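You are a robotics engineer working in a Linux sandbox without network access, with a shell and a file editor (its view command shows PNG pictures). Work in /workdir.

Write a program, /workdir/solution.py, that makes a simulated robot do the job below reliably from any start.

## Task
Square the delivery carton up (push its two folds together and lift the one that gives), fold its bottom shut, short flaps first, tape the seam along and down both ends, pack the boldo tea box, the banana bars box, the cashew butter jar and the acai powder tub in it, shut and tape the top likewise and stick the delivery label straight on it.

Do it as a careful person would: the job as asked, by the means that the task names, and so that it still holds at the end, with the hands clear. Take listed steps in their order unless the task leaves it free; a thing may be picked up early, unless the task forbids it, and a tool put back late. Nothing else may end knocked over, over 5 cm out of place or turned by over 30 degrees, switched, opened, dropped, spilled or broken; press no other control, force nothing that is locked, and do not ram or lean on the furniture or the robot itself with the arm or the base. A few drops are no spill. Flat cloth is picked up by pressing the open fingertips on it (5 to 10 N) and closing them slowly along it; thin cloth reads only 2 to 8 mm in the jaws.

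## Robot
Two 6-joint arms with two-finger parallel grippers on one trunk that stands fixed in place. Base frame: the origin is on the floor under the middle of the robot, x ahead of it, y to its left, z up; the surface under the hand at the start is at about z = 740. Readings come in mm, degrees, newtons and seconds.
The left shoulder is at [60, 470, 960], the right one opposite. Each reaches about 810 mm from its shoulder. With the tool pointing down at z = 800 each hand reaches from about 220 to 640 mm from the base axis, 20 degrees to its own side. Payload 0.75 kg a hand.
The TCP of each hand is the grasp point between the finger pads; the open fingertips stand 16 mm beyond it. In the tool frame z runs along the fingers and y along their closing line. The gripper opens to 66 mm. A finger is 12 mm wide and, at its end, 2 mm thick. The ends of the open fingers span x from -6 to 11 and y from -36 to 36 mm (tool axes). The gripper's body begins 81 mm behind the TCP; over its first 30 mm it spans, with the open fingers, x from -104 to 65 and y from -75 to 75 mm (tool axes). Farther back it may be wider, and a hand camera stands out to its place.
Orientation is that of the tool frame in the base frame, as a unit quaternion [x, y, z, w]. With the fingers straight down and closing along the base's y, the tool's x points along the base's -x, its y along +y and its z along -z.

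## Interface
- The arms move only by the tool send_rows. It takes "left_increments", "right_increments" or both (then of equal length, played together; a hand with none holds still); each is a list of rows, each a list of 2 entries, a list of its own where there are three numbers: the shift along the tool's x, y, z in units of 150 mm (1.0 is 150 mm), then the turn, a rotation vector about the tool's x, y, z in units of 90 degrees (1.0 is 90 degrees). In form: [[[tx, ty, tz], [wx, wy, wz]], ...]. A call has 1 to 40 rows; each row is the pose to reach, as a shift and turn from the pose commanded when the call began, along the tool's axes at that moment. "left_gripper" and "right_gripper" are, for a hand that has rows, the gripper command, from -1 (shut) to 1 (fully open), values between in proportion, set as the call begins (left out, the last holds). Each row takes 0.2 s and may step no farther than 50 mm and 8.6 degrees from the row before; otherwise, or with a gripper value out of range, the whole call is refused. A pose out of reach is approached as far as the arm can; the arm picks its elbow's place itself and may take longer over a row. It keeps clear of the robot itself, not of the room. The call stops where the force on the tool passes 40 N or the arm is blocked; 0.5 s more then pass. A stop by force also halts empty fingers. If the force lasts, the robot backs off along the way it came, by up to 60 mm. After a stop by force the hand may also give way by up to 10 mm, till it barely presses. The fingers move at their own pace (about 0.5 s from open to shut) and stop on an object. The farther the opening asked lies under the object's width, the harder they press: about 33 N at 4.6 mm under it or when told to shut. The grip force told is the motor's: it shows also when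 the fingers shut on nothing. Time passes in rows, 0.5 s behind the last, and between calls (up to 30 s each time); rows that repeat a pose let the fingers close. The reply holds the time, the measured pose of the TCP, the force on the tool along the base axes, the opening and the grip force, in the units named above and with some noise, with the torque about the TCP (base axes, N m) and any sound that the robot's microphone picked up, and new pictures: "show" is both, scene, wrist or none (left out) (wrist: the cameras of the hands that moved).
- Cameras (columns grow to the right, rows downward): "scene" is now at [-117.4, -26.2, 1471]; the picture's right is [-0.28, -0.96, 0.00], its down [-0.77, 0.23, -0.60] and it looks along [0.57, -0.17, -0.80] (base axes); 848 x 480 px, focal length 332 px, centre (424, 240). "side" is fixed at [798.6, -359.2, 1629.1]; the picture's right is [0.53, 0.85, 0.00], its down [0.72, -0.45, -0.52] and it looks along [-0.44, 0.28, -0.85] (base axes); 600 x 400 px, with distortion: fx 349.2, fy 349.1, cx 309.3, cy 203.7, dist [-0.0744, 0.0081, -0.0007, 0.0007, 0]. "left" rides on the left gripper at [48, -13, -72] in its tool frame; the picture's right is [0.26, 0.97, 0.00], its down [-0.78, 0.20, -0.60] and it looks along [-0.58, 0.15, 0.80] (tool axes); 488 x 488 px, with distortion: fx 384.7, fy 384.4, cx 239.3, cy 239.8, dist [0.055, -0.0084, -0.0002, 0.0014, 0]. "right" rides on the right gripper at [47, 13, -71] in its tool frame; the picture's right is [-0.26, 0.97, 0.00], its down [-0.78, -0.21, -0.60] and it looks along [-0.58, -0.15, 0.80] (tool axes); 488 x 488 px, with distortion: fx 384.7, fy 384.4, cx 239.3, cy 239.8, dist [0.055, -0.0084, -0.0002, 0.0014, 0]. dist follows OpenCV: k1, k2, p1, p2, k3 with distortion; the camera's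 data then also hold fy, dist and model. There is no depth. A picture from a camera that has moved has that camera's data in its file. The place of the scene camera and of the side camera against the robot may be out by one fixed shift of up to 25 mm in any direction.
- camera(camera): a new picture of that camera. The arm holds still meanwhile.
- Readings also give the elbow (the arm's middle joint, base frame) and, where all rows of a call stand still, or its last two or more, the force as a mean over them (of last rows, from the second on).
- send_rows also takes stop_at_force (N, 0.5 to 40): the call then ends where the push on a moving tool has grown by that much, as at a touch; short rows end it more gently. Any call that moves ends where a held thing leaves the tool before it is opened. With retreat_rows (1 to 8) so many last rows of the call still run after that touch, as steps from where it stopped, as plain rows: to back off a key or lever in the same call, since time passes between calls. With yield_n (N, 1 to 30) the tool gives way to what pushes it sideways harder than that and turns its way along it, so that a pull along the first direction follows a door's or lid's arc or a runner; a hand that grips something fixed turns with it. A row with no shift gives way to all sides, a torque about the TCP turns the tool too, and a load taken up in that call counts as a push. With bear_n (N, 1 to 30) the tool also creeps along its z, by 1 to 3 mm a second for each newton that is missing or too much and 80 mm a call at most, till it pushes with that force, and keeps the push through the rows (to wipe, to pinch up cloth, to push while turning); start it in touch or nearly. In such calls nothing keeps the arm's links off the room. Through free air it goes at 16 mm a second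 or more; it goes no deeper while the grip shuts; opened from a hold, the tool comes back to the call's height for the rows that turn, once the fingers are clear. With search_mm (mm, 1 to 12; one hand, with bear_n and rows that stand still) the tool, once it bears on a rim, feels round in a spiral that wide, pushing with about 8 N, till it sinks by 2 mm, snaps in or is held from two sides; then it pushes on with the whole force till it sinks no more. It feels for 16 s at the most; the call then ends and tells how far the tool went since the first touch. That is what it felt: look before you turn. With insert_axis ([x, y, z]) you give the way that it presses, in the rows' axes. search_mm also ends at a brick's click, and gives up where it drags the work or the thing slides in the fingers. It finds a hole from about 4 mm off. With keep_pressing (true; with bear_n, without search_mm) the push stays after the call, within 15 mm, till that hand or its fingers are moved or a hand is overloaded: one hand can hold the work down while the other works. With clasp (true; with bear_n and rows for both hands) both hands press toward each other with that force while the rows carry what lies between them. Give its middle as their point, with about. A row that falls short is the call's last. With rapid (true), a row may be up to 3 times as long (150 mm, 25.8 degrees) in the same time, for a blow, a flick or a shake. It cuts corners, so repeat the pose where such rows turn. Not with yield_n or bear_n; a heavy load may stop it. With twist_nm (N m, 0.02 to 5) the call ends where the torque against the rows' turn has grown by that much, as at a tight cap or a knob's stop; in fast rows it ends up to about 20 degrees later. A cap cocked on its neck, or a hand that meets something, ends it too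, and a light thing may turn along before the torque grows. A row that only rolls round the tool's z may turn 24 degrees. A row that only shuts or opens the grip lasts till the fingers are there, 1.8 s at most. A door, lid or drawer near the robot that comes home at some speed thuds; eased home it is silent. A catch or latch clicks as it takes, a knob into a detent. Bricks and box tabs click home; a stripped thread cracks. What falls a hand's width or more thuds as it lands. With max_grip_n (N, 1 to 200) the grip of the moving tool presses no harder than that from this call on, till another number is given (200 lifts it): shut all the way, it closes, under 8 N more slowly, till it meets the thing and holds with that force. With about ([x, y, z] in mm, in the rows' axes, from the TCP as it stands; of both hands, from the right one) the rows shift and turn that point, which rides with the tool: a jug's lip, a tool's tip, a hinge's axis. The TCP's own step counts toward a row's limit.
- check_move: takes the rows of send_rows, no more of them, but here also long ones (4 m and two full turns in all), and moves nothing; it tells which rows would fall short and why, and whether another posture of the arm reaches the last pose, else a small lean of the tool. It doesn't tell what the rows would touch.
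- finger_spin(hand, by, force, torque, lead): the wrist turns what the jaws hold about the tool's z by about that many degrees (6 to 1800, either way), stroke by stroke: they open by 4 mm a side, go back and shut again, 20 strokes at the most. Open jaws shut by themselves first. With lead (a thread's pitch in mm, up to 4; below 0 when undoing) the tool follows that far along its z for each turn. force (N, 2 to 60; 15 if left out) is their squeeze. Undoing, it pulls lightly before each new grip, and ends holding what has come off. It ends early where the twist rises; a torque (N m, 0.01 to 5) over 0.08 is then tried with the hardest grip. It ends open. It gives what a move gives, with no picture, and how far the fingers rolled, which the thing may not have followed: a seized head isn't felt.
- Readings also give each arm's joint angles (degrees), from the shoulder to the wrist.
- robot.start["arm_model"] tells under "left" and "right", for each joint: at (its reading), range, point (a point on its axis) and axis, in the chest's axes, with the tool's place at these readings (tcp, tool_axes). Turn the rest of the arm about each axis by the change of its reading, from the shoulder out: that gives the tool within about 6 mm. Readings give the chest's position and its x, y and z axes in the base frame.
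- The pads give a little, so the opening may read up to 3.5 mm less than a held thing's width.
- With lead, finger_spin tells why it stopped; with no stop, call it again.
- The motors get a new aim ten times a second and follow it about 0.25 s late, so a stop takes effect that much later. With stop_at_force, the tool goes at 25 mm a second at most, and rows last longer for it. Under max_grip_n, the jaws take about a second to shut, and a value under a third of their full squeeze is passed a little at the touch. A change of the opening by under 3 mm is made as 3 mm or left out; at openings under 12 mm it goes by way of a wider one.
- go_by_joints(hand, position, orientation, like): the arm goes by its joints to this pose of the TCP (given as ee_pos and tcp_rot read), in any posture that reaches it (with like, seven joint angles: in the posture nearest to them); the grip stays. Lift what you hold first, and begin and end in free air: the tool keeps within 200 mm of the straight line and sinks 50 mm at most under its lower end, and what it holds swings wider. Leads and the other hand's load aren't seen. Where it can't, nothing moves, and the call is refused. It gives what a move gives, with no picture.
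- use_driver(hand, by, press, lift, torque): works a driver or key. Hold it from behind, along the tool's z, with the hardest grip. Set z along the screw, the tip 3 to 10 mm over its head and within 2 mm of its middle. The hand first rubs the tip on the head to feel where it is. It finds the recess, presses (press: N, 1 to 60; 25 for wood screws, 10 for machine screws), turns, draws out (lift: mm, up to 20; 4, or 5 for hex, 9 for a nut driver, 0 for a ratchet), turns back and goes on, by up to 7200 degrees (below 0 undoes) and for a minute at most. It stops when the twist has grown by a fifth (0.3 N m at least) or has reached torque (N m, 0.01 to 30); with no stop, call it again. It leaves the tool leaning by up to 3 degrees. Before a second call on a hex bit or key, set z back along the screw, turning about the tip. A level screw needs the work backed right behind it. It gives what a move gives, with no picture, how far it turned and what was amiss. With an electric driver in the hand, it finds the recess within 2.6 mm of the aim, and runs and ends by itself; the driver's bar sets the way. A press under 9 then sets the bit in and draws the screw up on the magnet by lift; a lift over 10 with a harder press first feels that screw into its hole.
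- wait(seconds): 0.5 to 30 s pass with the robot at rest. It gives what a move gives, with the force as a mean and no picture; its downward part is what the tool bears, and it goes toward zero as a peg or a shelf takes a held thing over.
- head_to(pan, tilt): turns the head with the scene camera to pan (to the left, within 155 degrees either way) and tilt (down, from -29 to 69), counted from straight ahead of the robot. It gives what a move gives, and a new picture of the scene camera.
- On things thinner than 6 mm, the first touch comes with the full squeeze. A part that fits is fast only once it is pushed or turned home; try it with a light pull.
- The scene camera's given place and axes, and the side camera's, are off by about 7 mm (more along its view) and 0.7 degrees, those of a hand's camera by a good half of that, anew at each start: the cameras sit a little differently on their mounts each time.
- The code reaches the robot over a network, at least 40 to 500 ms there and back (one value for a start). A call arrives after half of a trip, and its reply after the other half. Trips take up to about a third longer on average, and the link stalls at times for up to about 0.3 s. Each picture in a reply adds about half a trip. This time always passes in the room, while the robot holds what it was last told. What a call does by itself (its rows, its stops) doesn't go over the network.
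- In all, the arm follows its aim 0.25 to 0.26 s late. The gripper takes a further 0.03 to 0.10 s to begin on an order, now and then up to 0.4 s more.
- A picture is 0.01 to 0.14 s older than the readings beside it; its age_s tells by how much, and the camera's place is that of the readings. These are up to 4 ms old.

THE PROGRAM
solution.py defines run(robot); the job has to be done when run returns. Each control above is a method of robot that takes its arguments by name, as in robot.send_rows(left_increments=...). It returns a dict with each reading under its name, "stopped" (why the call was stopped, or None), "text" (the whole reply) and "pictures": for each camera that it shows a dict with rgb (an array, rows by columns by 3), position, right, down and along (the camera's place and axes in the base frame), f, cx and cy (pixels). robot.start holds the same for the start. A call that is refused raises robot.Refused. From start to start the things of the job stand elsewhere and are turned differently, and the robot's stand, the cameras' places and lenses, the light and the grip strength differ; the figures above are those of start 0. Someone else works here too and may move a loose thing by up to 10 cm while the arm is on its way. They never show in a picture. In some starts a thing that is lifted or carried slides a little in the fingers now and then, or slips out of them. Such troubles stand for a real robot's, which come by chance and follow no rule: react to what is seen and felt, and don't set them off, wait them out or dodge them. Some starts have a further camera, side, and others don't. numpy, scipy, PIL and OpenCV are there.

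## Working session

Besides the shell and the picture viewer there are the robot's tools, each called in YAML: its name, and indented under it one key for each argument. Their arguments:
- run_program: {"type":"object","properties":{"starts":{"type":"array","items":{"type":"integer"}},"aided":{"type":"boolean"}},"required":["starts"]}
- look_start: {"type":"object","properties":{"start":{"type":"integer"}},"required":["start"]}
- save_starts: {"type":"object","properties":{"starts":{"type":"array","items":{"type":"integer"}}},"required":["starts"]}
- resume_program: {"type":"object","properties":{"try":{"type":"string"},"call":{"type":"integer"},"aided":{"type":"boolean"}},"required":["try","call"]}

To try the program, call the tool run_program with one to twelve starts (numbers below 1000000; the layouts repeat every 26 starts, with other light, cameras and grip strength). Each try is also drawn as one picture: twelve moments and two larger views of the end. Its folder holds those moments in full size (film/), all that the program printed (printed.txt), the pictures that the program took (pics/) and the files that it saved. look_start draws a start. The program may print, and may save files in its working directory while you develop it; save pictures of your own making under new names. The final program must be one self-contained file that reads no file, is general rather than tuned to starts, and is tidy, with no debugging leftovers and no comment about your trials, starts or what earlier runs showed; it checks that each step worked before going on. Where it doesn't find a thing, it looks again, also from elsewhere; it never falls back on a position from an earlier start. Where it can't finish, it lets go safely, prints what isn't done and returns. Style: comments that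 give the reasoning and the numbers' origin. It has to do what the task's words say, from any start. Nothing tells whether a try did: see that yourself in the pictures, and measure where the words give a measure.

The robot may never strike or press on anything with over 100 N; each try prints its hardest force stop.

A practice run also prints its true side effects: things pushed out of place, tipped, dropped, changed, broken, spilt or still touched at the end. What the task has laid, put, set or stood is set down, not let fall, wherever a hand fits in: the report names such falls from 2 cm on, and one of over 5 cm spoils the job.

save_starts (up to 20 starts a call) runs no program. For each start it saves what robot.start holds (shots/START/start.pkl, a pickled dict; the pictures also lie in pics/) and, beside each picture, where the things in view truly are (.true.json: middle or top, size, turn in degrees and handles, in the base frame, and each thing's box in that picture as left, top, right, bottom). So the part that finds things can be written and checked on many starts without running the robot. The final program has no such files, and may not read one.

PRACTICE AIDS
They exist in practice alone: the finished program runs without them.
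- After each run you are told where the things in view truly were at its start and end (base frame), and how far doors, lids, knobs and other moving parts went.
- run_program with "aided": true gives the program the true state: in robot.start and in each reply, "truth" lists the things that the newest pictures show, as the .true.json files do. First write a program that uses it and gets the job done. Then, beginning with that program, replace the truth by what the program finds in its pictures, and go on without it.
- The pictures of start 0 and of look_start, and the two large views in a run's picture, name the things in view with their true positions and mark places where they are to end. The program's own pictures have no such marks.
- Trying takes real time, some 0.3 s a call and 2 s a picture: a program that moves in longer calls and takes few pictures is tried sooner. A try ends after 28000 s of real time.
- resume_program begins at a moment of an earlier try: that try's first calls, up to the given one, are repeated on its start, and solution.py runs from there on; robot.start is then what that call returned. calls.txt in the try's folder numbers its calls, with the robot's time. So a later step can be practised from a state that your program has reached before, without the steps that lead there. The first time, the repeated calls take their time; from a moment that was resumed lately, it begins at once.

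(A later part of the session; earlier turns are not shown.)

```bash
cd /workdir && cat src/45_ways.py src/40_things.py
```

```text
# ---------------------------------------------------------- the hands' ways
# Each function gives the ways in which a hand might do one piece of work, the
# best liked first. The fingers grip only with their pads and their very ends;
# their backs slide. So whatever is pushed is pushed against the other hand or
# down on the table.
def pulled(state, goal, x):
    """The flat carton's states as a point on it is pulled to its place at a goal.

    It trails behind that point as if its weight rested on a ring of radius 140.
    """
    def point(state):
        return state[:3] + rot_z(state[3]) @ X * x
    states, step = [state], (point(goal) - point(state)) / 4
    for _ in range(4):
        lever = rot_z(states[-1][3]) @ X * (x - SHORT / 2)
        yaw = states[-1][3] + atan2(np.cross(lever, step)[2], lever @ lever + 140 ** 2)
        states.append(np.r_[point(states[-1]) + step - rot_z(yaw) @ X * x, yaw, FLAT])
    return states


def pull_ways(states, x):
    """Upright fingertips, pressed on the flat carton, hold better than the table does."""
    for yaw in (0, 90, -90, 180):
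        on = [compose((state[:3], rot_z(state[3])), tip_at(vec(x, 0, 10), leaning(Y, 0, yaw))) for state in states]
        yield dict(over=leg(shifted(on[0], 35 * Z)), slide=leg(*on, pace=12, push=-16 * Z),
                   away=leg(shifted(on[-1], 35 * Z), pace=20))


def flat_left_ways():
    """Shut fingertips on the table, against the end of the flat carton's lower layer."""
    for yaw, flip in options((0, 10, -10, 20, 30), (0, 180)):
        def at(x, z):
            return tip_at(vec(x, 0, z), leaning(rot_z(yaw) @ X, 44, flip))
        yield dict(over=leg(at(-125, 40)), touch=leg(at(-125, 12), at(-125, -1), push=-6 * Z),
                   meet=leg(at(-112, 1), pace=4), squeeze=leg(push=28 * X), start=leg(push=28 * X),
                   harder=leg(push=38 * X), hardest=leg(push=48 * X),
                   rise=leg(push=14 * X, pace=18), stand=leg(push=6 * X, pace=18),
                   away=leg(at(-140, 40), at(-200, 130), pace=35))


def flat_right_ways():
    """The lower of the fingertips, open by 50, against the far fold at the height of its crease.

    Pushed on that line the carton's middle bulges, and the tip lifts the fold along its arc. Then
    both tips on the upper wall take it past square, to 134 degrees; it springs back to about 90.
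    """
    for lean, tilt, flip in options((42, 38, 48), (0, 6, 10), (0, 180)):
        def at(corner, lean, out=0, up=0):
            R = leaning(-X, lean)
            fold = vec(LONG / 2 + 1 + SHORT * cos(corner) + out, 0, 2.3 + SHORT * sin(corner) + up)
            return tip_at(fold + 26 * R[:, 1], R @ rot_z(flip))

        def on(corner, up=0):
            R = leaning(-X, tilt * (corner - 90) / 44, flip)
            return tip_at(vec(LONG / 2 - 29 + SHORT * cos(corner), 0, 5 + SHORT * sin(corner) + up + 26 * abs(R[2, 1])), R)
        yield dict(over=leg(at(FLAT, lean, 15, 35)),
                   touch=leg(at(FLAT, lean, 15, 5), at(FLAT, lean, 15, -9), push=-6 * Z),
                   level=leg(at(FLAT, lean, 16), at(FLAT, lean, 6), pace=5), meet=leg(at(FLAT, lean), pace=4, push=-4 * X),
                   squeeze=leg(at(FLAT, lean), at(FLAT, lean), push=-28 * X),
                   start=leg(at(6, lean), at(16, lean), at(24, lean), pace=6, push=-28 * X),
                   harder=leg(push=-38 * X), hardest=leg(push=-48 * X),
                   rise=leg(at(34, lean - 2), at(45, 36), pace=18, push=(-13, 0, -4)),
                   stand=leg(at(60, 30), at(80, 20), pace=18, push=(-5, 0, -3)),
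                   hold=leg(at(85, 0, 0, 2), pace=8, push=-8 * Z),
                   past=leg(*map(on, (90, 100, 115, 128, 134)), pace=15, push=-6 * Z),
                   back=leg(*map(on, (120, 105, 90)), pace=12, push=-4 * Z),
                   ease=leg(on(90, 10), pace=2), away=leg(on(90, 35), pace=20))


def tip_up_path(state, goal):
    """Poses of the lying carton's middle on the way to standing bottom up at a goal (place, yaw)."""
    p, R = compose((state[:3], rot_z(state[3])), lying_middle(state[4]))
    end, yaw = goal[:3] - Z * HIGH / 2, wrap(goal[3] - state[3] + 90, 180) - 90
    # The lift lets the flaps' corners, 150 mm from the middle, swing past the table.
    steps = ((0, 0, p[2] - end[2]), (0, 0, -16), (30, 0, 39), (60, 0.2, 49), (90, 0.5, 39), (90, 1, 29), (89, 1, 0))
    return [(np.r_[(p + (end - p) * tip / 90)[:2], end[2] + up], rot_z(yaw * share) @ R @ rot_x(-tip))
            for tip, share, up in steps]


def tip_up_ways(path, corner):
    """A pinch on the upper bottom flap, 42 mm deep, carries the empty carton."""
    pinch = rot_z(corner) @ X * SHORT / 2 + vec(0, BOARD / 2, HIGH / 2 + 34)
    for yaw, flip in options((20, 10, 30, 0, 40, -10), (0, 180)):
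        def at(out=0, dip=6):
            return tip_at(pinch + out * Z, tool(rot_y(yaw) @ rot_x(-dip) @ -Z, Y) @ rot_z(flip))
        carried = [compose(pose, at()) for pose in path]
        yield dict(over=leg(compose(path[0], at(60, 20))), pinch=leg(compose(path[0], at(15, 20)), carried[0], pace=20),
                   carry=leg(*carried[1:-1], pace=25), down=leg(carried[-1], pace=8),
                   away=leg(shifted(carried[-1], 60 * Z), pace=30))


def steer_ways(path, depth):
    """A pinch on an upright long flap, so deep, slides the standing carton along a path of poses."""
    for side, lean, along, roll in options((-1,), (0, 15, 28, -15), (0, -25), (90, -90)):
        def at(pose, up):
            return compose(pose, tip_at(vec(along, side * (SHORT + BOARD) / 2, FLAP - depth + up), leaning(X, lean, roll)))
        yield dict(over=leg(at(path[0], depth + 20)), pinch=leg(at(path[0], 0), pace=20),
                   slide=leg(*(at(pose, 3) for pose in path[1:]), pace=12), away=leg(at(path[-1], depth + 20), pace=30))


def on_flap(side, place, angle, radius, off=0):
    """A point on a flap's outer face, or so far off it; place: where along its crease."""
    out = rot_z(90 * side) @ X
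    crease = out * SHORT / 2 + place * X if side in (LEFT, RIGHT) else out * LONG / 2 + place * Y - BOARD * Z
    return crease + radius * (Z * cos(angle) - out * sin(angle)) + (BOARD + off) * (out * cos(angle) + Z * sin(angle))


def fold_legs(at, side, last):
    """A pad's edge folds a flap; at(angle, radius) gives the poses.

    It creeps toward the crease, so that its friction presses the carton on the table instead of shoving it.
    """
    inward, stiff = -rot_z(90 * side) @ X, 1.5 if side in (LEFT, RIGHT) else 1
    return dict(near=leg(at(0, 66, 8), pace=15),
                tip=leg(at(0, 66), at(15, 62), at(30, 57), pace=8, push=stiff * (6 * inward - 4 * Z)),
                lean=leg(at(48, 53), at(65, 51), push=stiff * (3.5 * inward - 7 * Z)),
                flat=leg(at(80, 50), at(last, 50), push=stiff * (2 * inward - 8 * Z)))


PUSH_LINE = 18.0  # both short flaps are pushed on this line left of the seam, so that the carton does not turn


def fold_near_ways():
    """Open by 36, the lower finger folds the near flap; the upper one passes over its edge."""
    for yaw, lean, flip in options((4, 10, 18), (48, 54, 42), (0, 180)):
        R = leaning(rot_z(-yaw) @ X, lean)

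        def at(*where):
            return tip_at(on_flap(NEAR, PUSH_LINE, *where) + 18 * R[:, 1], R @ rot_z(flip))
        yield dict(over=leg(at(0, 66, 25)), **fold_legs(at, NEAR, 96),
                   away=leg(*(shifted(at(96, 50), by) for by in ((-10, 0, 20), (-75, 0, 50))), pace=25))


def fold_far_ways():
    """Open by 44 and astride the far flap, the outer finger draws it in."""
    for tilt, lean in options((14, 20, 8), (5, 10, 16)):
        def at(angle, *where):
            R = rot_x(tilt + 16 * cos(angle)) @ leaning(X, lean)
            return tip_at(on_flap(FAR, PUSH_LINE, angle, *where) - 22 * R[:, 1], R)
        yield dict(over=leg(at(0, 100, 18)), **fold_legs(at, FAR, 104), away=leg(at(75, 52), at(50, 52, 45), pace=20))


def hold_shorts_ways():
    """Wide open, one hand keeps both short flaps down, though they end 68 mm apart.

    It leans: the lower finger presses the far flap down, slips off its edge into the gap and
    holds it with its back, while the upper fingertip comes to stand on the near flap.
    """
    for across, tilt in options((-40, -35, -44), (0, -3, 4)):
        def at(along, up, lean=20):
            R = rot_x(tilt) @ leaning(-X, lean)
            return tip_at(vec(along, across, up) + WIDE / 2 * R[:, 1], R @ rot_z(180))
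        yield dict(over=leg(at(60, 62, 8)), press=leg(at(62, 34, 12), at(52, 12, 17), at(42, -2), push=-4 * Z),
                   hold=leg(at(31, -3), at(10, -27), pace=8, push=-12 * Z),
                   away=leg(at(20, 5), at(35, 70, 10), pace=25))


def break_left_ways():
    """A fresh crease takes 0.4 N m, and a push that hard would shove the carton; a pinch on the flap's end just turns it."""
    for slant, flip in options((68, 62, 74), (0, 180)):
        def at(angle, back=0):
            R = rot_x(angle) @ leaning(X, slant, 90 + flip)
            return tip_at(on_flap(LEFT, -82, angle, 56, -BOARD / 2) - back * R[:, 2], R)
        yield dict(over=leg(at(0, 50)), pinch=leg(at(0), pace=15), turn=leg(*map(at, (15, 30, 45, 60, 74)), push=-8 * Z),
                   back=leg(at(55), at(36)), away=leg(at(36, 50), pace=20))


def fold_left_ways():
    """Wide open, the upper finger folds the left flap; the lower one ends beside the wall and backs it."""
    for slant, along, flip in options((42, 48, 35), (-45, -60), (0, 180)):
        R = rot_x(-25) @ leaning(X, slant, 90)

        def at(*where):
            return tip_at(on_flap(LEFT, along, *where) - np.sign(R[2, 1]) * WIDE / 2 * R[:, 1], R @ rot_z(flip))
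        yield dict(over=leg(at(30, 62, 25)), down=leg(at(30, 62, 3), at(45, 61, 3), at(60, 59, 3), push=(0, -3, -7)),
                   near=leg(at(75, 56, 3), at(90, 54, 3), push=(0, -1, -24)),
                   tip=leg(push=(0, -8, -24)), lean=leg(push=(0, -4, -24)), flat=leg(push=-20 * Z),
                   away=leg(at(70, 54, 5), at(45, 54, 30), pace=20))


def fold_right_ways():
    """Open by 36, the lower finger folds the right flap."""
    for lean, yaw, flip in options((42, 48, 35), (0, -10, 10), (0, 180)):
        R = leaning(rot_z(yaw) @ Y, lean)

        def at(*where):
            return tip_at(on_flap(RIGHT, -25, *where) + 18 * R[:, 1], R @ rot_z(flip))
        yield dict(over=leg(at(0, 66, 28)), **fold_legs(at, RIGHT, 90), away=leg(at(70, 50, 3), at(40, 50, 35), pace=20))


def on_top(along, across, up, yaw, lean):
    return tip_at(vec(along, across, BOARD / 2 + 4 + up), leaning(rot_z(-yaw) @ X, lean, 90))


def hold_shut_ways():
    """Wide open, a fingertip on each long flap: pressed so hard, the table's friction bears the gun's push too."""
    for yaw, lean, along in options((15, 25, 5, 33), (52, 58, 45), (-25, -40)):
        yield dict(over=leg(on_top(along, 0, 75, yaw, lean)), near=leg(on_top(along, 0, 58, yaw, lean)),
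                   press=leg(on_top(along, 0, 0, yaw, lean), push=-32 * Z),
                   away=leg(on_top(along, 0, 45, yaw, lean), pace=25))


def hold_down_ways():
    """Wide open, near the top's middle and out of the gun's way; an edge would buckle."""
    for across, along, yaw, lean in options((15, 28), (-10, 5, -25), (50, 40, 60, 70), (45, 52, 58, 64)):
        yield dict(over=leg(on_top(along, across, 30, yaw, lean)),
                   press=leg(on_top(along, across, 0, yaw, lean), push=-28 * Z),
                   away=leg(on_top(along, across, 30, yaw, lean), pace=20))


GUN_GRASP = np.zeros(3), np.diag([1.0, -1, -1])  # this way round the wrist's roll is in mid-range while taping
ASKEW = 0, 5, -5, 10, -10                        # where the roll's range ends; the handle turns straight in the jaws


def gun_lifts(home):
    """The hand's poses from the grip on the lying gun till it is up; home: the way toward the shoulder.

    Lifted level, the gun would swing down between the pads. So it is slid nearer if it lies far
    out, and tilted on its nose before it leaves the table.
    """
    for slide, down, yaw in options((0, 40, 80, 120, 160), (-90, -60, -30, 0), ASKEW):
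        toward = rot_z(down) @ X
        nose = ROLLER + ROLLER_R * toward - GUN_HALF * Z

        def at(tilt, up=0, by=slide):
            R = turn(np.cross(Z, toward) * tilt)
            return compose((by * home + up * Z, rot_z(yaw)), compose((nose - R @ nose, R), GUN_GRASP))
        yield [at(0, 0, 0), at(0, 1), at(18), at(36), at(54), at(54, 60)]


def tape_legs(grip, firm=1.0):
    """Up the far wall, along the seam toward the robot and down the near wall; grip is the gun's pose in the hand.

    The tape sticks from about 4 N on, and drags with 2 N. The roller passes the two edges in the air,
    or it would catch. The blade meets a wall once the handle stands 34 degrees off it.
    """
    def pressing(along_n, up_n, *places, pace=6):
        force, poses = vec(along_n, 0, up_n), []
        for along, up, handle in places:
            axes = rot_y(handle) @ rot_x(90)
            torque = (np.cross(axes @ ROLLER, force) + np.cross(axes @ GUN_MIDDLE, 9.81 * GUN_KG * Z))[1] / 1000
            # The wrist gives 7.5 degrees a N m; over 0.62 N m the handle pries the jaws and turns by 26 more.
            twist = 7.5 * torque + 26 * (torque - np.clip(torque, -0.62, 0.62))
            poses.append(compose((vec(along, 0, BOARD + up) - axes @ ROLLER, rot_y(twist) @ axes), inverse(grip)))
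        return leg(*poses, pace=pace, push=force / 0.6)

    def cut(handle, up):
        blade = (rot_y(handle) @ rot_x(90) @ (BLADE - ROLLER))[0]
        return pressing(min(5.5, 190 / handle), 0, (-END - max(ROLLER_R, blade), up, handle))
    r, wall, far, near = ROLLER_R, END + ROLLER_R, -5.3 * firm, 6.5 * firm
    return dict(
        over=pressing(0, 0, (wall + 15, 30, 94)), behind=pressing(0, 0, (wall + 12, -58, 94), pace=25),
        stick=pressing(far, 0, (wall, -60, 94), pace=4), climb=pressing(far, 1, (wall, -10, 94)),
        ease=pressing(-1, 0, (wall, -10, 94)), mount=pressing(0, 1, (wall - 3, 19, 94), (96, 21, 95)),
        begin=pressing(-1, -8, (96, r, 95), (50, r, 97)), run=pressing(-1, -9, (-65, r, 97), pace=12),
        dip=pressing(-1, -5.5, *((-65 - 35 * t, r, 95 - 66 * t) for t in np.linspace(0, 1, 7)), pace=25),
        dismount=pressing(-1, -1, (-END, r, 28), (-END - 12, 11, 27), (-END - 18, -2, 25), (-END - 16, -10, 25)),
        lean=pressing(near, -1, (-wall, -12, 25)), descend=pressing(near, -2, (-wall, -27, 25), (-wall, -44, 28)),
        cut0=cut(34, -50), cut1=cut(46, -54), cut2=cut(58, -54), cut3=cut(66, -54), cut4=cut(66, -66),
        away=pressing(0, 0, (-END - 50, -55, 62), (-END - 50, 60, 62), pace=20))


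def turn_over_path(carton, goal, sense):
    """Poses of the middle while the carton turns half round the base's y, to end at a goal (place, yaw)."""
    start, end = carton.state[:3] - Z * HIGH / 2, goal[:3] - Z * HIGH / 2
    top = end[2] + 160  # the flaps' corners lie 190 mm from the middle
    steps = [(0, start[2]), (0, start[2] + 25), *((t, top) for t in np.linspace(0.1, 1, 7)), (1, end[2] + 25), (1, end[2])]
    return [(t, (np.r_[(start + (end - start) * t)[:2], z],
                 rot_y(180 * t * sense) @ rot_z(carton.state[3] * (1 - t) - goal[3] * t))) for t, z in steps]


def clasp_ways(path, hand):
    """Each hand, wide open, takes an upright edge between its fingertips; the two edges lie diagonally opposite."""
    for first, last, flip in options((0, -12, 12, -24, 24), (0, -12, 12, -24, 24), (0, 180)):
        def at(t, pose, off=0):
            line = rot_z(45 + first + (last - first) * t) @ X
            R = turn(line * (15 - 35 * t)) @ tool(np.cross(line, Z), line) @ rot_z(flip)
            notch = tip_at(vec(-END, SIDE, -12) + line * (1, -1, 0) * WIDE / 2 - off * R[:, 2], R)
            return compose((pose[0], pose[1] @ rot_z(0 if hand == "left" else 180)), notch)
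        yield dict(over=leg(at(*path[0], 45)), meet=leg(at(*path[0])), turn=leg(*(at(*step) for step in path)),
                   away=leg(at(*path[-1]), at(*path[-1], 45)))


def bearing(hand, p):
    """The yaw of the way from a hand's shoulder to a place; leaning that way, the hand reaches farthest."""
    return atan2(*(p[:2] - SHOULDER[hand][:2])[::-1])


def pick_ways(good, hand, lean, depth, ahead=0, rolls=(-90, 90)):
    """The fingers close level across a good's width, their tips so deep under its top."""
    yaw = wrap(bearing(hand, good.state) - good.state[3])
    yaws = yaw + vec(0, 20, -20, 40, -40, 60, -60, 85, -85) if good.round else (0, 180) if abs(yaw) < 90 else (180, 0)
    for roll, yaw in itertools.product(rolls, yaws):
        toward = rot_z(yaw) @ X
        grasp = tip_at(toward * ahead + Z * (good.size[2] - depth), leaning(toward, lean, roll))
        yield dict(over=leg(shifted(grasp, (depth + 35) * Z)), down=leg(grasp, pace=20),
                   up=leg(shifted(grasp, 45 * Z), pace=20))


def put_legs(pose, lift):
    return dict(over=leg(shifted(pose, 35 * Z)), down=leg(shifted(pose, 12 * Z), pose, pace=8),
                up=leg(shifted(pose, lift * Z), pace=25))


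# How a good is gripped and where it goes, along and across the seam. The boxes
# stand across the two ends and the pots between them. The hand's rail is nearly
# as long as the carton, so it stays over the middle: a box goes in tilted, lands
# on its inner edge and rocks flat. Pitch and lean keep the camera off the long flaps.
Berth = namedtuple("Berth", "depth ahead lean pitch tilt along across")


def berth_pose(good, berth):
    """The good's pose in the carton's frame as it is let go, just on the short flaps that are its floor."""
    floor = vec(berth.along, berth.across, BOARD - HIGH)
    if good.round:
        return floor - 2 * Z, rot_z(90 * np.sign(berth.across))
    outward = np.sign(berth.along)
    tilted = rot_x(berth.pitch) @ rot_y(-berth.tilt * outward)
    corner = vec(outward * good.size[1], good.size[0], 0) / 2
    return floor - corner * Y + tilted @ corner, tilted @ rot_z(90)


LABEL_PINCH = 14.0           # how far the fingers take the label's end
LABEL_PLACE = vec(0, 35, 0)  # as the leaflet has it: in the middle of one flap, its edge on the seam


def label_pick_ways():
    """Nearly level fingers take the end that overhangs the feeder, and lift the label off."""
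    for lean, yaw, flip in options((72, 66), (0, -10, 10, -20), (0, 180)):
        pinch = tip_at(LABEL_AT - X * (LABEL[0] / 2 - LABEL_PINCH), leaning(rot_z(yaw) @ X, lean, flip))
        yield dict(over=leg(shifted(pinch, -35 * X)), down=leg(pinch, pace=12), up=leg(shifted(pinch, 100 * Z)))


def label_lay_legs(R, along):
    """The label hangs 50 mm; its far end touches first, and the fingers (axes R) come down on an arc about that."""
    free = LABEL[0] - LABEL_PINCH

    def at(z, steeper=0, back=0):
        x = LABEL[0] / 2 - np.sqrt(free ** 2 - min(z, 51) ** 2) - back
        return tip_at(LABEL_PLACE + vec(along + x, 0, BOARD + z), rot_y(steeper) @ R)
    return dict(over=leg(at(75)), lay=leg(at(52), at(40), at(28, 2), at(15, 5), at(3, 8), pace=6),
                peel=leg(at(4, 8, 12), at(10, 8, 35), pace=4), away=leg(at(50, 8, 70), pace=25))


def label_rub_ways():
    """Leaning fingertips, open by 46, hold the label's far end down and then slide along it."""
    for lean, roll in options((-25, -18, 25), (90, -90)):
        def at(along, up=0):
            return tip_at(LABEL_PLACE + vec(along, 0, BOARD + 2 + up), leaning(X, lean, roll))
        yield dict(over=leg(at(42, 35)), press=leg(at(42), push=-20 * Z), rub=leg(at(-50), push=-14 * Z),
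                   away=leg(at(-50, 40), pace=20))


# ---------------------------------------------------------------- the things
# All measures are taken from pictures. The carton's creases lie on the inner
# faces, and the short flaps hinge one board lower so that the long ones close over them.
LONG, SHORT, HIGH, BOARD, FLAP, SLOT = 220.0, 150.0, 101.0, 3.5, 76.0, 3.0
END, SIDE = LONG / 2 + BOARD, SHORT / 2 + BOARD  # from the middle to the walls' outer faces
FAR, LEFT, NEAR, RIGHT = SIDES = range(4)        # with the seam leading away from the robot
FLAT = 2.0                                       # the walls' angle as it is delivered


def carton_parts(flaps, other, corner):
    """Four walls, one end's four flaps (tagged by side) and the other end's, each folded in by its angle.

    Axes: along the seam, across it, and out of the first end, from the carton's middle.
    """
    walls, ends = [], ([], [])
    slant = rot_z(corner) @ X * SHORT / 2
    for side, at, yaw in zip(SIDES, (X * LONG / 2, slant, -X * LONG / 2, -slant), (corner - 90, 90, corner + 90, -90)):
        wide, high = (LONG, HIGH) if side in (LEFT, RIGHT) else (SHORT, HIGH - 2 * BOARD)
        wall = rot_z(yaw)
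        walls.append(block(at + wall @ X * BOARD / 2, (high, wide, BOARD), "card", wall @ rot_y(90)))
        for parts, end, angle, tag in zip(ends, (wall, wall @ rot_x(180)), (flaps[side], other), (side, None)):
            flap = end @ rot_y(-angle)
            parts.append(block(at + end @ Z * high / 2 + flap @ vec(BOARD, 0, FLAP) / 2,
                               (FLAP, wide - 2 * SLOT, BOARD), "card", flap @ rot_y(90), tag))
    return walls + ends[0] + ends[1]


def lying_middle(corner):
    return Z * BOARD + vec(cos(corner), 0, sin(corner)) * SHORT / 2, rot_x(90)


def lying_carton(corner):
    """From the middle of the wall that it lies on; x to that wall's right end, y away from the bottom flaps."""
    return placed(carton_parts((0, 0, 0, 0), 0, corner), lying_middle(corner))


def standing_carton(far, left, near, right, below):
    """From the middle between the upper long flaps' creases; x along the seam."""
    return placed(carton_parts((far, left, near, right), below, 90), (-Z * HIGH / 2, np.eye(3)))


# The tape gun's axes: from the handle toward the nose, toward the blade's side,
# and up the roll's axis. The origin is where the hand grips, on the handle next
# to the roll, so that the weight has little lever.
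ROLL, ROLLER, BLADE, GUN_MIDDLE = vec(80.5, 27, 1), vec(185.5, -31.5, 1), vec(176, -1, 1), vec(65, 18, 0)
ROLLER_R, GUN_HALF, GUN_KG, TAPE_WIDTH = 13.0, 29.0, 0.35, 48.0


def gun_shape():
    return [drum(ROLL, 53.5, TAPE_WIDTH, "orange"), drum(ROLL + Z * TAPE_WIDTH / 2, 37.5, 1, "green"),
            block((-44, 0, 0), (130, 22, 28), "green"), drum(ROLLER, 12, 52), block(BLADE - 3 * X, (6, 6, 56))]


LABEL = vec(114, 76, 0.2)
LABEL_AT = vec(-25, 0, 75)  # its near end overhangs the feeder


def feeder_shape():
    return [block((0, 0, 37), (116, 120, 74), "black"), block(LABEL_AT, LABEL, "white", tag="label")]


def leaflet_shape():
    """A board that leans back by 30 degrees, known by its largest drawing."""
    return placed([block((152, 0, -2), (303, 420, 4), "white"), block((61, -100, 0), (34, 99, 0.2), "print")],
                  (5 * Z, rot_y(-60)))


def table_shape(depth):
    """From the middle of its far edge."""
    return [block((-depth / 2, 0, -14), (depth, 1300, 28))]


class Good(Thing):
    """A box, or a pot with a lid of that radius, from the middle of its foot."""

    def __init__(self, name, size, colour, lid=None):
        self.size, self.round = vec(*size), lid is not None
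        _, wide, high = size
        self.opening = min(WIDE, wide + 16)
        parts = [block((0, 0, high / 2), size, colour)]
        if lid:
            parts = [drum((0, 0, high - 6.5), lid, 13, colour), drum((0, 0, high / 2 - 9), wide / 2 - 1, high - 18)]
        super().__init__(name, lambda: parts, (0, 1) if lid else (-90, 90))
```

```bash
cd /workdir && cat src/50_bench.py src/20_rig.py dev/dbg.py
```

```text
# -------------------------------------------------------- seeing and handling
SURE = 0.3  # a match from which on a thing counts as seen; a wrong place gives up to 0.2


def mark_step(thing):
    """A spacing that gives some hundred marks on a thing's edges."""
    return max(max(part.half) for part in thing.parts) / 10 + 2


class Bench(Room):
    """The robot at the table, with its cameras."""

    def __init__(self, robot):
        super().__init__(robot)
        self.errors = None
        self.whites = {}
        self.table = Thing("table", table_shape, (-20, 20), (6,))

    def shoot(self, camera):
        picture = self.call("camera", camera=camera)["pictures"][camera]
        return View(camera, picture, *({hand: read(hand) for hand in HANDS} for read in (self.read_joints, self.opening)))

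    def develop(self, view):
        view.correct(self.errors)
        view.white = self.whites.get(view.name, view.white)
        for hand in HANDS:
            view.cover(arm_spheres(hand, view.joints[hand] + self.arms[hand].zero, view.openings[hand]))
        return view

    def look(self, *cameras):
        return [self.develop(self.shoot(camera)) for camera in cameras]

    def calibrate(self):
        """Look at the table from many postures, and learn from that where the joints and cameras truly are."""
        # Till the things are found, the arms keep above the goods and short of the table's far half.
        unknown = Thing("unknown", lambda: [block((700, 0, 40), (1800, 3000, 80)), block((790, -150, 150), (400, 1000, 280))])
        unknown.state = vec(0, 0, TABLE, 0)
        self.things = [unknown]
        for hand in HANDS:
            self.arms[hand].q = self.joints(hand)
        for hand in HANDS:
            self.take_charge(hand)
        self.park(*HANDS)
        self.call("head_to", pan=-10, tilt=48)
        views = []
        for hand in HANDS:
            for q in TOUR[hand]:
                self.travel(Stand(hand, vec(*q)))
                views.append(self.shoot(hand))
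            self.park(hand)
        views.insert(0, self.shoot("scene"))
        self.errors, _ = calibrate(views)
        for hand, arm in self.arms.items():
            arm.q, arm.zero = arm.q - arm.zero + self.errors[hand][:6], self.errors[hand][:6]
        self.things = []
        ahead = cells_round((520, -130), (150, 550), 10) @ np.eye(2, 3) + TABLE * Z
        tones = [look_up(view.tones, view.project(ahead))[view.shows(ahead)] for view in map(self.develop, views)]
        for camera in DOUBT:  # the brighter half of what lies ahead is bare table
            seen = np.vstack([some for some, view in zip(tones, views) if view.name == camera])
            self.whites[camera] = np.median(seen[seen[:, 0] >= np.median(seen[:, 0])], 0)
        return list(map(self.develop, views))

    def take_charge(self, hand):
        """Rows count from the pose last commanded; a small joint move makes that a known one."""
        self.swing(hand, self.joints(hand) - vec(0, 2, 1, 0, 0, 0))

    def screens(self, thing):
        """The parts that may hide a thing."""
        carried = [placed(self.load(hand), self.pose(hand)) for hand in self.held if self.held[hand][0] is not thing]
        return sum(carried, self.obstacles((thing, "table")))

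    def refit(self, thing, views, starts=None, rise=0):
        """Correct a thing's state, from the best of some guesses, if it does show there. Rise: its height's doubt."""
        others, step = self.screens(thing), mark_step(thing)
        doubt = np.r_[6, 6, rise, 4 * (np.ptp(thing.yaws) > 1), thing.loose]
        found = []
        for start in starts or [thing.state]:
            state = fit(thing.at, start, doubt, views, others, step)
            edges, colour = match(views, thing.at(state), others, step)[0], paint(views[0], thing.at(state))[0]
            if edges >= SURE and colour >= 0.2:
                found.append((edges + 0.5 * colour, state))
        if found:
            thing.state = max(found, key=lambda one: one[0])[1]
        return bool(found)

    def search(self, thing, view, cells=None, yaws=None):
        """Seek a thing in a view at some places, else all over the table, within a range of yaws."""
        parts = thing.at(thing.state * np.r_[0, 0, 1, 0, np.ones(len(thing.loose))])
        if cells is None:
            cells = cells_round(self.table.parts[0].middle[:2], (480, 720), 8)
            free = gaps_to(np.c_[cells, np.full(len(cells), self.top + 30)], self.screens(thing)) > 5
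            cells = cells[free & (self.inside_table(cells) > -20)]
            core = min((part for part in parts if part.colour not in (None, "white")),
                       key=lambda part: (not part.round, norm(part.middle[:2])))
            spots = cells[np.argsort(-paint(view, [core], (cells - core.middle[:2]) @ np.eye(2, 3)))[:1500]]
            cells = cells[cdist(cells, spots).min(1) <= norm(core.middle[:2]) + 1]
        reach = max(norm(part.middle[:2]) + max(part.half) for part in parts)
        yaws = np.arange(*(yaws or thing.yaws), atan2(14, reach))
        guesses = sweep(thing.at, thing.state, view, self.screens(thing), 2 * mark_step(thing), cells, yaws)
        return bool(guesses) and self.refit(thing, [view], guesses)

    def scan(self, thing, views, index, values):
        """Set one of a thing's measures to that of some values at which it matches best."""
        others, step = self.screens(thing), mark_step(thing)
        thing.state = max((np.r_[thing.state[:index], value, thing.state[index + 1:]] for value in values),
                          key=lambda state: match(views, thing.at(state), others, step)[0])

    def find_table(self, view):
        table = self.table
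        for guess in sweep(table.at, vec(0, 0, TABLE, 0, 700), view, self.screens(table), 100,
                           cells_round((1000, -180), (160, 250), 10), np.arange(*table.yaws, 1.0)):
            table.state = guess
            self.scan(table, [view], 4, range(600, 860, 3))
            if self.refit(table, [view]):
                return
        raise Trouble("the table's edges do not show")

    def inside_table(self, points):
        """How far inside the table's edges points lie."""
        top, = self.table.parts
        return (top.half[:2] - np.abs((points[..., :2] - top.middle[:2]) @ top.axes[:2, :2])).min(-1)

    def follow(self, thing, within=24):
        """See where a thing has got to that a hand has worked on."""
        view, = self.look("scene")
        yaws = thing.state[3] + np.clip(thing.yaws - np.mean(thing.yaws), -within / 2, within / 2)
        if not self.search(thing, view, cells_round(thing.state[:2], within, 4), tuple(yaws)):
            raise Trouble(f"the {thing.name} is not where it should be")
        return view

    def watch(self, hand, eyes, target):
        """A picture of a place by a hand's camera, from one of some points."""
        picture = self.robot.start["pictures"][hand]
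        p, R = vec(*self.robot.start[hand + "_ee_pos"]), Rotation.from_quat(self.robot.start[hand + "_tcp_rot"]).as_matrix()
        mount = inverse(compose(inverse((p, R)), (vec(*picture["position"]), tool(picture["along"], R[:, 1]))))
        poses = [compose((eye, tool(target - eye, Y + 0.01 * X) @ rot_z(roll)), mount)
                 for eye in eyes for roll in range(0, 360, 30)]
        self.travel(self.choose(hand, (dict(over=leg(pose)) for pose in poses), least=ROOMY, enough=ROOMY))
        return self.look(hand)[0]

    def find(self, *things):
        """Seek things with the arms out of the way; where the head's camera fails, the hands' look from above."""
        self.park(*(hand for hand in HANDS if not self.arms[hand].push.any()))
        view, = self.look("scene")
        lost = [thing for thing in things if not self.refit(thing, [view])]
        self.things = [thing for thing in self.things if thing not in lost]
        for hand, y in ((None, 0), ("left", 250), ("left", 0), ("right", -250), ("right", -550)):
            if hand and lost and not self.arms[hand].push.any():
                eyes = [vec(x, (y + SHOULDER[hand][1]) / 2, 1200) for x in (380, 300)]
                view = self.watch(hand, eyes, vec(480, y, self.top))
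                self.park(hand)
            for thing in list(lost):
                if self.search(thing, view):
                    lost.remove(thing)
                    self.things.append(thing)
        self.things += lost
        if lost:
            raise Trouble("not to be found: " + ", ".join(thing.name for thing in lost))

    def reach(self, *ways):
        """Travel to where ways begin and look once more, for someone may have moved their thing meanwhile."""
        thing, hands = ways[0].thing, [way.hand for way in ways]
        self.travel(*ways)
        if not self.refit(thing, self.look("scene", *hands)):
            raise Trouble(f"the {thing.name} has been moved")
        self.do("over", *ways)
        self.settle(*hands)

    def take(self, way, width, force, kg):
        """Grip a way's thing and lift it."""
        hand, thing = way.hand, way.thing
        self.reach(way)
        self.do("down", way)
        self.grip(rows=6, force=force, **{hand: 0})
        if abs(self.opening(hand) - width) > 7:
            raise Trouble(f"the fingers missed the {thing.name}")
        self.things.remove(thing)
        self.held[hand] = thing, inverse(way.legs["down"].poses[-1])
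        self.arms[hand].load = kg
        self.do("up", way)

    def let_go(self, hand, opening):
        thing, grip = self.held.pop(hand)
        p, R = compose(self.pose(hand), grip)
        thing.state = vec(*p[:2], thing.state[2], atan2(R[1, 0], R[0, 0]))
        self.things.append(thing)
        self.arms[hand].load = 0.0
        self.grip(**{hand: opening})

    def set_down(self, way):
        self.travel(Stand(way.hand, way.start))
        self.settle(way.hand)
        self.do("down", way)
        self.let_go(way.hand, way.opening)
        self.do("up", way)

    def put_back(self, hand, opening):
        thing, grip = self.held[hand]
        poses = [compose((thing.state[:3] + Z, rot_z(thing.state[3] + yaw)), inverse(grip)) for yaw in ASKEW]
        self.set_down(self.choose(hand, (put_legs(pose, 75) for pose in poses), None, opening, ("table",), least=0))

    def withdraw(self):
        """After a trouble: let go of the carton, draw the hands back, and note what has dropped out of them."""
        for hand in HANDS:
            arm = self.arms[hand]
            if hand in self.held and self.opening(hand) < 9:
                self.let_go(hand, 30)
            elif hand not in self.held and self.opening(hand) < 9:
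                self.grip(**{hand: 20})
            (p, R), gap = arm.aim, self.gauge(hand)
            if gap(arm.q) < ROOMY:
                back = 0 if hand in self.held else -R[:, 2]
                for way in ([40 * back + 10 * Z, 80 * back + 30 * Z], [30 * back + 10 * Z, 80 * Z], [80 * Z], [30 * Z]):
                    if possible(self.move, {hand: [(p + by, R) for by in way]}, 20):
                        break

    def check_grip(self, hand, doubt, *cameras):
        """Measure how a thing sits in the fingers; doubt: of its shift and turn, along its own axes."""
        thing, grip = self.held[hand]
        pose, parts = compose(self.pose(hand), grip), thing.shape()
        views, others, step = self.look(*cameras), self.screens(thing), mark_step(thing)

        def shape(x):
            return placed(parts, compose(pose, (x[:3], turn(x[3:]))))
        # It slips mostly by turning about the line between the pads.
        fits = [fit(shape, doubt * vec(0, 0, 0, 0, k, 0), doubt, views, others, step) for k in (0, 1, 2, -1)]
        matches = [match(views, shape(x), others, step)[0] for x in fits]
        if max(matches) < SURE:
            raise Trouble(f"the {thing.name} has slipped in the fingers")
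        x = fits[np.argmax(matches)]
        self.held[hand] = thing, compose(grip, (x[:3], turn(x[3:])))
        return self.held[hand][1]


# -------------------------------------------------------------------- motion
# How the soft joints miss their aim, fitted to aimed and read joint angles:
# degrees per N m of weight, and the lag by friction, which grows with the
# weight at the shoulder.
SAG = vec(0, 0.16, 0.08, 0.65, 0.27, 0)
LAG = vec(0.14, 0.14, 0.42, 0.25, 0.28, 0.2)
LAG_PER_NM = vec(0, 0.095, 0, 0, 0, 0)
GIVE = vec(0.45, 0.13, 0.13, 0.4, 0.6, 0)  # degrees per N m, from pressing on a table
ROW_MM, ROW_DEG, ROW_JOINT = 45.0, 7.6, 14.0  # a row's limits, less room for that correction
WIDE = 66.0


def split_rows(start, rows):
    """Rows, each a pose for every hand, with more put in where a step is too long."""
    split = [start]
    for row in rows:
        legs = list(zip(split[-1], row))
        parts = 1 + int(max(max(norm(b[0] - a[0]) / 49.5, norm(turn_of(a[1].T @ b[1])) / 8.4) for a, b in legs))
        split += [[between(a, b, (k + 1) / parts) for a, b in legs] for k in range(parts)]
    return split[1:]


class Arm:
    """One arm's aim, and the command that brings the soft joints there."""

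    def __init__(self, hand):
        self.hand = hand
        self.zero = np.zeros(6)  # true joint angles less their readings
        self.way = np.zeros(6)   # which way each joint last moved
        self.trim = np.zeros(6)  # what settling has added to the aim
        self.load = 0.0          # kg in the hand
        self.push = np.zeros(3)  # N that the tool is to press with
        self.q = None            # the joint angles aimed at
        self.sent = None         # the pose that the robot holds as commanded

    @property
    def aim(self):
        return forward(self.hand, self.q)

    def command(self, q):
        self.way = np.clip(self.way + (q - self.q) / 0.2, -1, 1)
        self.trim = self.trim * np.exp(-np.abs(q - self.q).max() / 60)  # it holds for one posture only
        self.q = q
        torques = weight_torques(self.hand, q, self.load)
        lag = (LAG + LAG_PER_NM * np.abs(torques)) * self.way
        (p, _), axes, points = chain(self.hand, q)
        press = GIVE * (np.cross(p - points, self.push) * axes).sum(1) / 1000
        return q + self.trim - self.zero - SAG * torques + lag + press


class Rig:
    """The robot, moved by true poses in the base frame."""

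    def __init__(self, robot):
        self.robot = robot
        self.now = robot.start
        self.arms = {hand: Arm(hand) for hand in HANDS}
        self.heard = []

    def call(self, name, **arguments):
        reply = getattr(self.robot, name)(**arguments)
        if "time_s" in reply:
            self.now = reply
        for line in re.findall(r"heard: (.*)", reply["text"]):
            self.heard += re.findall(r"\w+", line)
        return reply

    def read_joints(self, hand):
        return np.delete(vec(*self.now[hand + "_joint angles"]), 2)

    def read_pose(self, hand):
        return vec(*self.now[hand + "_ee_pos"]), Rotation.from_quat(self.now[hand + "_tcp_rot"]).as_matrix()

    def joints(self, hand):
        return self.read_joints(hand) + self.arms[hand].zero

    def pose(self, hand):
        """Where the TCP truly is. The read pose is finer than the rounded joint angles."""
        (p, R), (p0, R0) = forward(hand, self.joints(hand)), forward(hand, self.read_joints(hand))
        read = self.read_pose(hand)
        return read[0] + p - p0, R @ R0.T @ read[1]

    def miss(self, hand):
        return self.pose(hand)[0] - self.arms[hand].aim[0]

    def opening(self, hand):
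        return self.now[hand + "_opening"]

    def swing(self, hand, q):
        """Go to a posture by the robot's own joint move, which also crosses a straight wrist."""
        arm = self.arms[hand]
        if arm.q is None:
            arm.q = self.joints(hand)
        before = arm.q, arm.way, arm.trim
        arm.trim, arm.push = np.zeros(6), np.zeros(3)
        command = arm.command(q)
        p, R = forward(hand, command)
        try:
            reply = self.call("go_by_joints", hand=hand, position=p.tolist(),
                              orientation=Rotation.from_matrix(R).as_quat().tolist(),
                              like=np.insert(command, 2, 0).tolist())
        except self.robot.Refused as why:
            arm.q, arm.way, arm.trim = before
            raise Trouble(f"the {hand} arm refuses a joint move: {why}")
        arm.sent = p, R
        if reply["stopped"]:
            self.lose_track(reply["stopped"])

    def lose_track(self, why):
        """After a stop the robot takes the measured poses as the commanded ones."""
        for hand, arm in self.arms.items():
            arm.q, arm.sent, arm.trim = self.joints(hand), self.read_pose(hand), np.zeros(6)
        raise Trouble(f"a move was stopped: {why}")

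    def play(self, tracks, grip=None, push=None, **options):
        """Send tracks of joint angles, a row each. By hand: grip, openings in mm; push, forces in N."""
        for hand in tracks:
            self.arms[hand].push = (push or {}).get(hand, np.zeros(3))
        rows = [[forward(hand, self.arms[hand].command(q)) for hand, q in zip(tracks, step)]
                for step in zip(*tracks.values())]
        for _ in range(len(rows) // 20 + 8):
            rows = split_rows([self.arms[hand].sent for hand in tracks], rows)
            arguments = {key: value for key, value in options.items() if key != "show" or len(rows) <= 40}
            for hand, poses in zip(tracks, zip(*rows[:40])):
                p0, R0 = self.arms[hand].sent
                arguments[hand + "_increments"] = [
                    [(R0.T @ (p - p0) / 150).tolist(), (turn_of(R0.T @ R) / 90).tolist()] for p, R in poses]
                if grip and hand in grip:
                    arguments[hand + "_gripper"] = float(2 * grip[hand] / WIDE - 1)
            try:
                reply, done = self.call("send_rows", **arguments), 40
            except self.robot.Refused as why:
                for hand in tracks:
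                    self.arms[hand].q = self.joints(hand)
                raise Trouble(f"a move was refused: {why}")
            for hand, pose in zip(tracks, rows[:40][-1]):
                self.arms[hand].sent = self.read_pose(hand) if reply["stopped"] else pose
            # A board that touches both open fingers counts as held, and the call ends when it leaves one.
            loss = re.search(r"row (\d+) \((\w+) hand\): the held thing left", reply["stopped"] or "")
            if loss and not self.arms[loss[2]].load:
                done = max(0, int(loss[1]) - 2)
            elif reply["stopped"] or "out of reach" in reply["text"]:
                self.lose_track(reply["stopped"] or "a row fell short")
            rows = rows[done:]
            if not rows:
                return reply
        self.lose_track("something keeps catching in the fingers")

    def tracks(self, ways, pace=ROW_MM, start=None):
        """Joint angles along straight lines through each hand's poses, the hands in step."""
        q = {hand: (start or {}).get(hand, self.arms[hand].q) for hand in ways}
        tracks = {hand: [] for hand in ways}
        for leg in range(len(next(iter(ways.values())))):
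            ends = {hand: (forward(hand, q[hand]), ways[hand][leg]) for hand in ways}
            rows = max(max(norm(b[0] - a[0]) / pace, norm(turn_of(a[1].T @ b[1])) / ROW_DEG)
                       for a, b in ends.values())
            step = 1 / max(1, np.ceil(rows - 1e-6))
            done = 0.0
            while done < 1 - 1e-6:
                # Near a straight wrist the forearm spins fast, so the row is cut down.
                for share in (1, 0.5, 0.25, 0.12):
                    t = min(1.0, done + step * share)
                    new = {hand: posture(hand, between(*ends[hand], t), q[hand][4]) for hand in ways}
                    if all(new[hand] is not None and np.abs(new[hand] - q[hand]).max() < ROW_JOINT
                           for hand in ways):
                        break
                else:
                    raise Trouble("out of reach: " + ", ".join(
                        f"{hand} {ends[hand][1][0].round()} from {q[hand].round()}" for hand in ways))
                q, done = new, t
                for hand in ways:
                    tracks[hand].append(q[hand])
        return tracks

    def move(self, ways, pace=ROW_MM, grip=None, push=None):
        """Move each hand through its list of poses; pace is in mm a row."""
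        return self.play(self.tracks(ways, pace), grip, push)

    def grip(self, rows=3, force=200, **openings):
        """Set openings. The rows give a late gripper time: 0.5 s to begin and 0.5 s to shut."""
        return self.play({hand: [self.arms[hand].q] * rows for hand in openings}, openings, max_grip_n=force)

    def settle(self, *hands, within=1.5):
        """Correct what the joints still miss their aim by. Only for a hand in free air."""
        for _ in range(2):
            off = [hand for hand in hands if norm(self.miss(hand)) > within]
            if not off:
                return
            for hand in off:
                arm = self.arms[hand]
                error = np.clip(arm.q - self.joints(hand), -1.5, 1.5)
                error[np.abs(error) < 0.12] = 0
                arm.trim = arm.trim + error
                arm.way = np.where(error != 0, np.sign(error), arm.way)
            self.play({hand: [self.arms[hand].q] for hand in off})




# ================= development only
import os,pickle,signal,sys,threading,time,base64,zlib,traceback,io
np.set_printoptions(precision=1, suppress=True, linewidth=170)
DRY=globals().get('DRY',False); T0=time.time(); CALLS=[0]; RIG=[]; TRUTH={}; FRESH={}
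def watchdog(seconds):
    def bite():
        threading.Event().wait(seconds); log('WATCHDOG'); os._exit(3)
    threading.Thread(target=bite,daemon=True).start(); signal.alarm(int(seconds)+30)
def log(*a):
    with open('log.txt','a') as f: _print(*a,file=f)
_print=print
def print(*a): log('PRINT',*a)
def dump(*a):
    if not DRY:
        with open('trace.pkl','ab') as f: pickle.dump((CALLS[0],)+a,f)
def I(v): return str(np.round(v).astype(int).tolist()).replace(' ','')
def tsum():
    T={n.replace('delivery carton','C').strip():t for n,t in FRESH.items()}; s=''
    if 'C' in T: s+='C%s y%d t%d '%(I(T['C']['centre']),T['C']['yaw'],T['C']['tilt'])
    for w in('left','right'):
        if 'C %s wall'%w in T: s+='W%d '%(T['C %s wall'%w]['now']); break
    for e in('bottom','top'):
        a=[(str(int(T['C %s %s flap'%(w,e)]['now'])) if 'C %s %s flap'%(w,e) in T else '?') for w in('left','right','front','back')]
        if set(a)-{'?','0'}: s+=e[0].upper()+':'+','.join(a)+' '
    return s
def patch(cls):
    def deco(f):
        old=getattr(cls,f.__name__); setattr(cls,f.__name__,lambda self,*a,**k:f(old,self,*a,**k))
    return deco
class Dev:
  @patch(Rig)
  def call(old,self,name,**a):
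    try: r=old(self,name,**a)
    except self.robot.Refused as e: log('  ! refused',name,str(e)[:300]); raise
    CALLS[0]+=1
    odd=[l for l in r['text'].split('\n') if l and not l.startswith(('left_','right_','time_s','chest','head pan','taken','left joints allow','right joints allow'))]
    if odd or r['stopped']: log('  !',CALLS[0],name,odd,r['stopped'])
    if r.get('truth'):
        FRESH.clear(); FRESH.update({t['name']:t for t in r['truth']}); TRUTH.update(FRESH); dump('truth',dict(FRESH))
    if 'time_s' in r: dump('read',r['time_s'],{h:dict(q=self.arms[h].q,pose=self.pose(h),F=r[h+'_ft_force'],M=r[h+'_moment'],o=self.opening(h)) for h in HANDS})
    return r
  @patch(Bench)
  def shoot(old,self,camera):
    v=old(self,camera); v.id=CALLS[0]; dump('view',camera,v.joints,v.openings); return v
  @patch(Bench)
  def calibrate(old,self):
    r=old(self); dump('cal',self.errors,self.whites); log('  zeros',[a.zero for a in self.arms.values()]); return r
  @patch(Bench)
  def refit(old,self,thing,views,*a,**k):
    dump('refit',thing.name,[v.id for v in views],freeze(self)); s=thing.state.copy(); ok=old(self,thing,views,*a,**k)
    dump('fitted',thing.name,thing.state.copy(),ok)
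    if not DRY: log('    see',thing.name,[v.id for v in views][:3],'%.2f'%match(views,thing.parts,self.screens(thing),mark_step(thing))[0],I(thing.state),'d'+I(thing.state-s) if ok else 'NO')
    return ok
  @patch(Bench)
  def check_grip(old,self,hand,*a,**k):
    g=self.held[hand][1]; dump('grip',hand,freeze(self)); r=old(self,hand,*a,**k); d=compose(inverse(g),self.held[hand][1]); log('    grip',d[0],turn_of(d[1])); return r
  @patch(Room)
  def do(old,self,names,*ways):
    for n in names.split():
        old(self,n,*ways); FRESH.clear()
        if SNAP and not DRY and n not in('over','near'): self.shoot('scene')
        if not DRY: log('  #%d t%.0f %s'%(CALLS[0],self.now['time_s'],n),*['%s m%s F%s o%.0f'%(w.hand[0].upper(),I(w.frame[1].T@self.miss(w.hand)),I(w.frame[1].T@self.now[w.hand+'_ft_force']),self.opening(w.hand)) for w in ways],tsum())
  @patch(Room)
  def choose(old,self,hand,ways,thing=None,opening=None,skip=(),**k):
    seen=[]; t=time.time()
    def spy():
        for w in ways: seen.append(w); yield w
    try: w=old(self,hand,spy(),thing,opening,skip,**k)
    except Trouble:
        LAST[:]=self,hand,seen,thing,thing and thing.state.copy(),opening,skip; raise
    log('    chose',hand[0].upper(),list(w.legs)[1:3],[i for i,v in enumerate(seen) if v is w.legs],'gap %.0f'%self.judge(w,self.gauge(hand,opening,skip))[0],I(w.start)); return w
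LAST=[]
def why():
    self,hand,ways,thing,state,opening,skip=LAST; g=self.gauge(hand,opening,skip)
    if thing: thing.state=state
    W=[w for legs in ways for b in(1,-1) for w in [Way(hand,legs,thing,opening,b)] if all(posture(hand,p,b) is not None for p in w.poses())]
    J=[self.judge(w,g)[0] for w in W]; log('  WHY',hand,ways and list(ways[0]),len(W),'reachable of',len(ways),np.round(sorted(J)[-6:]))
    if J and max(J)>-1e9:
        w=W[int(np.argmax(J))]; S=self.swept(w); log('    [',*[n+I([g(posture(hand,p,w.bend)) for p in w.poses(n)]) for n in w.legs])
        log('   ',{n:round(v) for n,v in [(t.name,gap_between(S,t.parts)) for t in self.things if t not in skip]+[('table',gap_between(S,self.obstacles()[:1])),('stand',gap_between(S,STAND))]+[(h,gap_of_spheres(S,self.body(h)(self.arms[h].q))) for h in HANDS if h!=hand] if v<12})
    elif ways:
        w=Way(hand,ways[0],thing)
        for b in(1,-1): log('   ',[(n,round(norm(p[0]-p[1][:,2]*HAND-SHOULDER[hand]))) if posture(hand,p,b) is None else I(posture(hand,p,b)[3:]) for n in w.legs for p in w.poses(n)])
def freeze(job):
    things={t.name:t for t in [job.table,job.carton,job.gun,job.feeder,job.leaflet,*job.berths]}
    class P(pickle.Pickler):
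        def persistent_id(s,o):
            if isinstance(o,Thing): return 'T'+o.name
            if callable(o) and globals().get(getattr(o,'__name__',None)) is o and getattr(o,'__module__',None)==__name__: return 'G'+o.__name__
    f=io.BytesIO()
    P(f).dump(({k:v for k,v in vars(job).items() if k not in('robot','now','berths','dice')},{n:{k:v for k,v in vars(t).items() if getattr(v,'__name__','')!='<lambda>'} for n,t in things.items()},{k:v for k,v in job.now.items() if k.startswith(HANDS)}))
    return f.getvalue()
def thaw(job,b,now=False):
    things={t.name:t for t in [job.table,job.carton,job.gun,job.feeder,job.leaflet,*job.berths]}
    class U(pickle.Unpickler):
        def persistent_load(s,i): return things.get(i[1:],job.table) if i[0]=='T' else globals()[i[1:]]
    a,b,c=U(io.BytesIO(b)).load(); vars(job).update(a)
    for n,d in b.items(): vars(things[n]).update(d)
    if now: job.now=c
def trace_back():
    L=traceback.format_exc(chain=False).splitlines(); log('  EXC',L[-1][:300],'<',' < '.join(l.split(', in ')[-1]+':'+l.split('line ')[1].split(',')[0] for l in L[::-1] if l.startswith('  File') and 'lambda' not in l))
    if 'no room or reach' in L[-1] and LAST: why()
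class Done(BaseException): pass
class Dev2:
  @patch(Job)
  def recover(old,job):
    if DRY or globals().get('ONCE'): raise Done
    log('  RECOVER')
    try: old(job)
    except Exception: trace_back(); raise
  @patch(Job)
  def stages(old,job):
    RIG[:]=[job]; first=0
    if 'RESUME' in globals():
        first,CALLS[0],b=min(map(pickle.loads,pickle.loads(zlib.decompress(base64.b64decode(RESUME)))),key=lambda c:thaw(job,c[2],True) or sum(norm(vec(*job.now[h+'_joint angles'])-job.robot.start[h+'_joint angles']) for h in HANDS))
        thaw(job,b); job.now=job.robot.start
    def wrapped(k,name,stage):
        def go():
            if k>=UPTO: raise Done
            log('== %d %s #%d t%.0f real %.0f'%(k,name,CALLS[0],job.now['time_s'],time.time()-T0))
            if not os.path.exists('ck%d.pkl'%k): pickle.dump((k,CALLS[0],freeze(job)),open('ck%d.pkl'%k,'wb'))
            try: stage()
            except Exception: trace_back(); raise
        return name,go
    return [wrapped(k,*s) for k,s in enumerate(old(job))][first:]
_run=run
def run(robot):
    watchdog(LIMIT)
    try: _run(robot)
    except Done: pass
    except Trouble: pass
    except Exception: trace_back()
    log('END #%d t%.0f real %.0f'%(CALLS[0],RIG[0].now['time_s'],time.time()-T0))
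    open('end.pkl','wb').write(freeze(RIG[0]))
    if not DRY:
        for c in('scene','left','right'): RIG[0].shoot(c)
        robot.head_to(pan=150,tilt=0)
```

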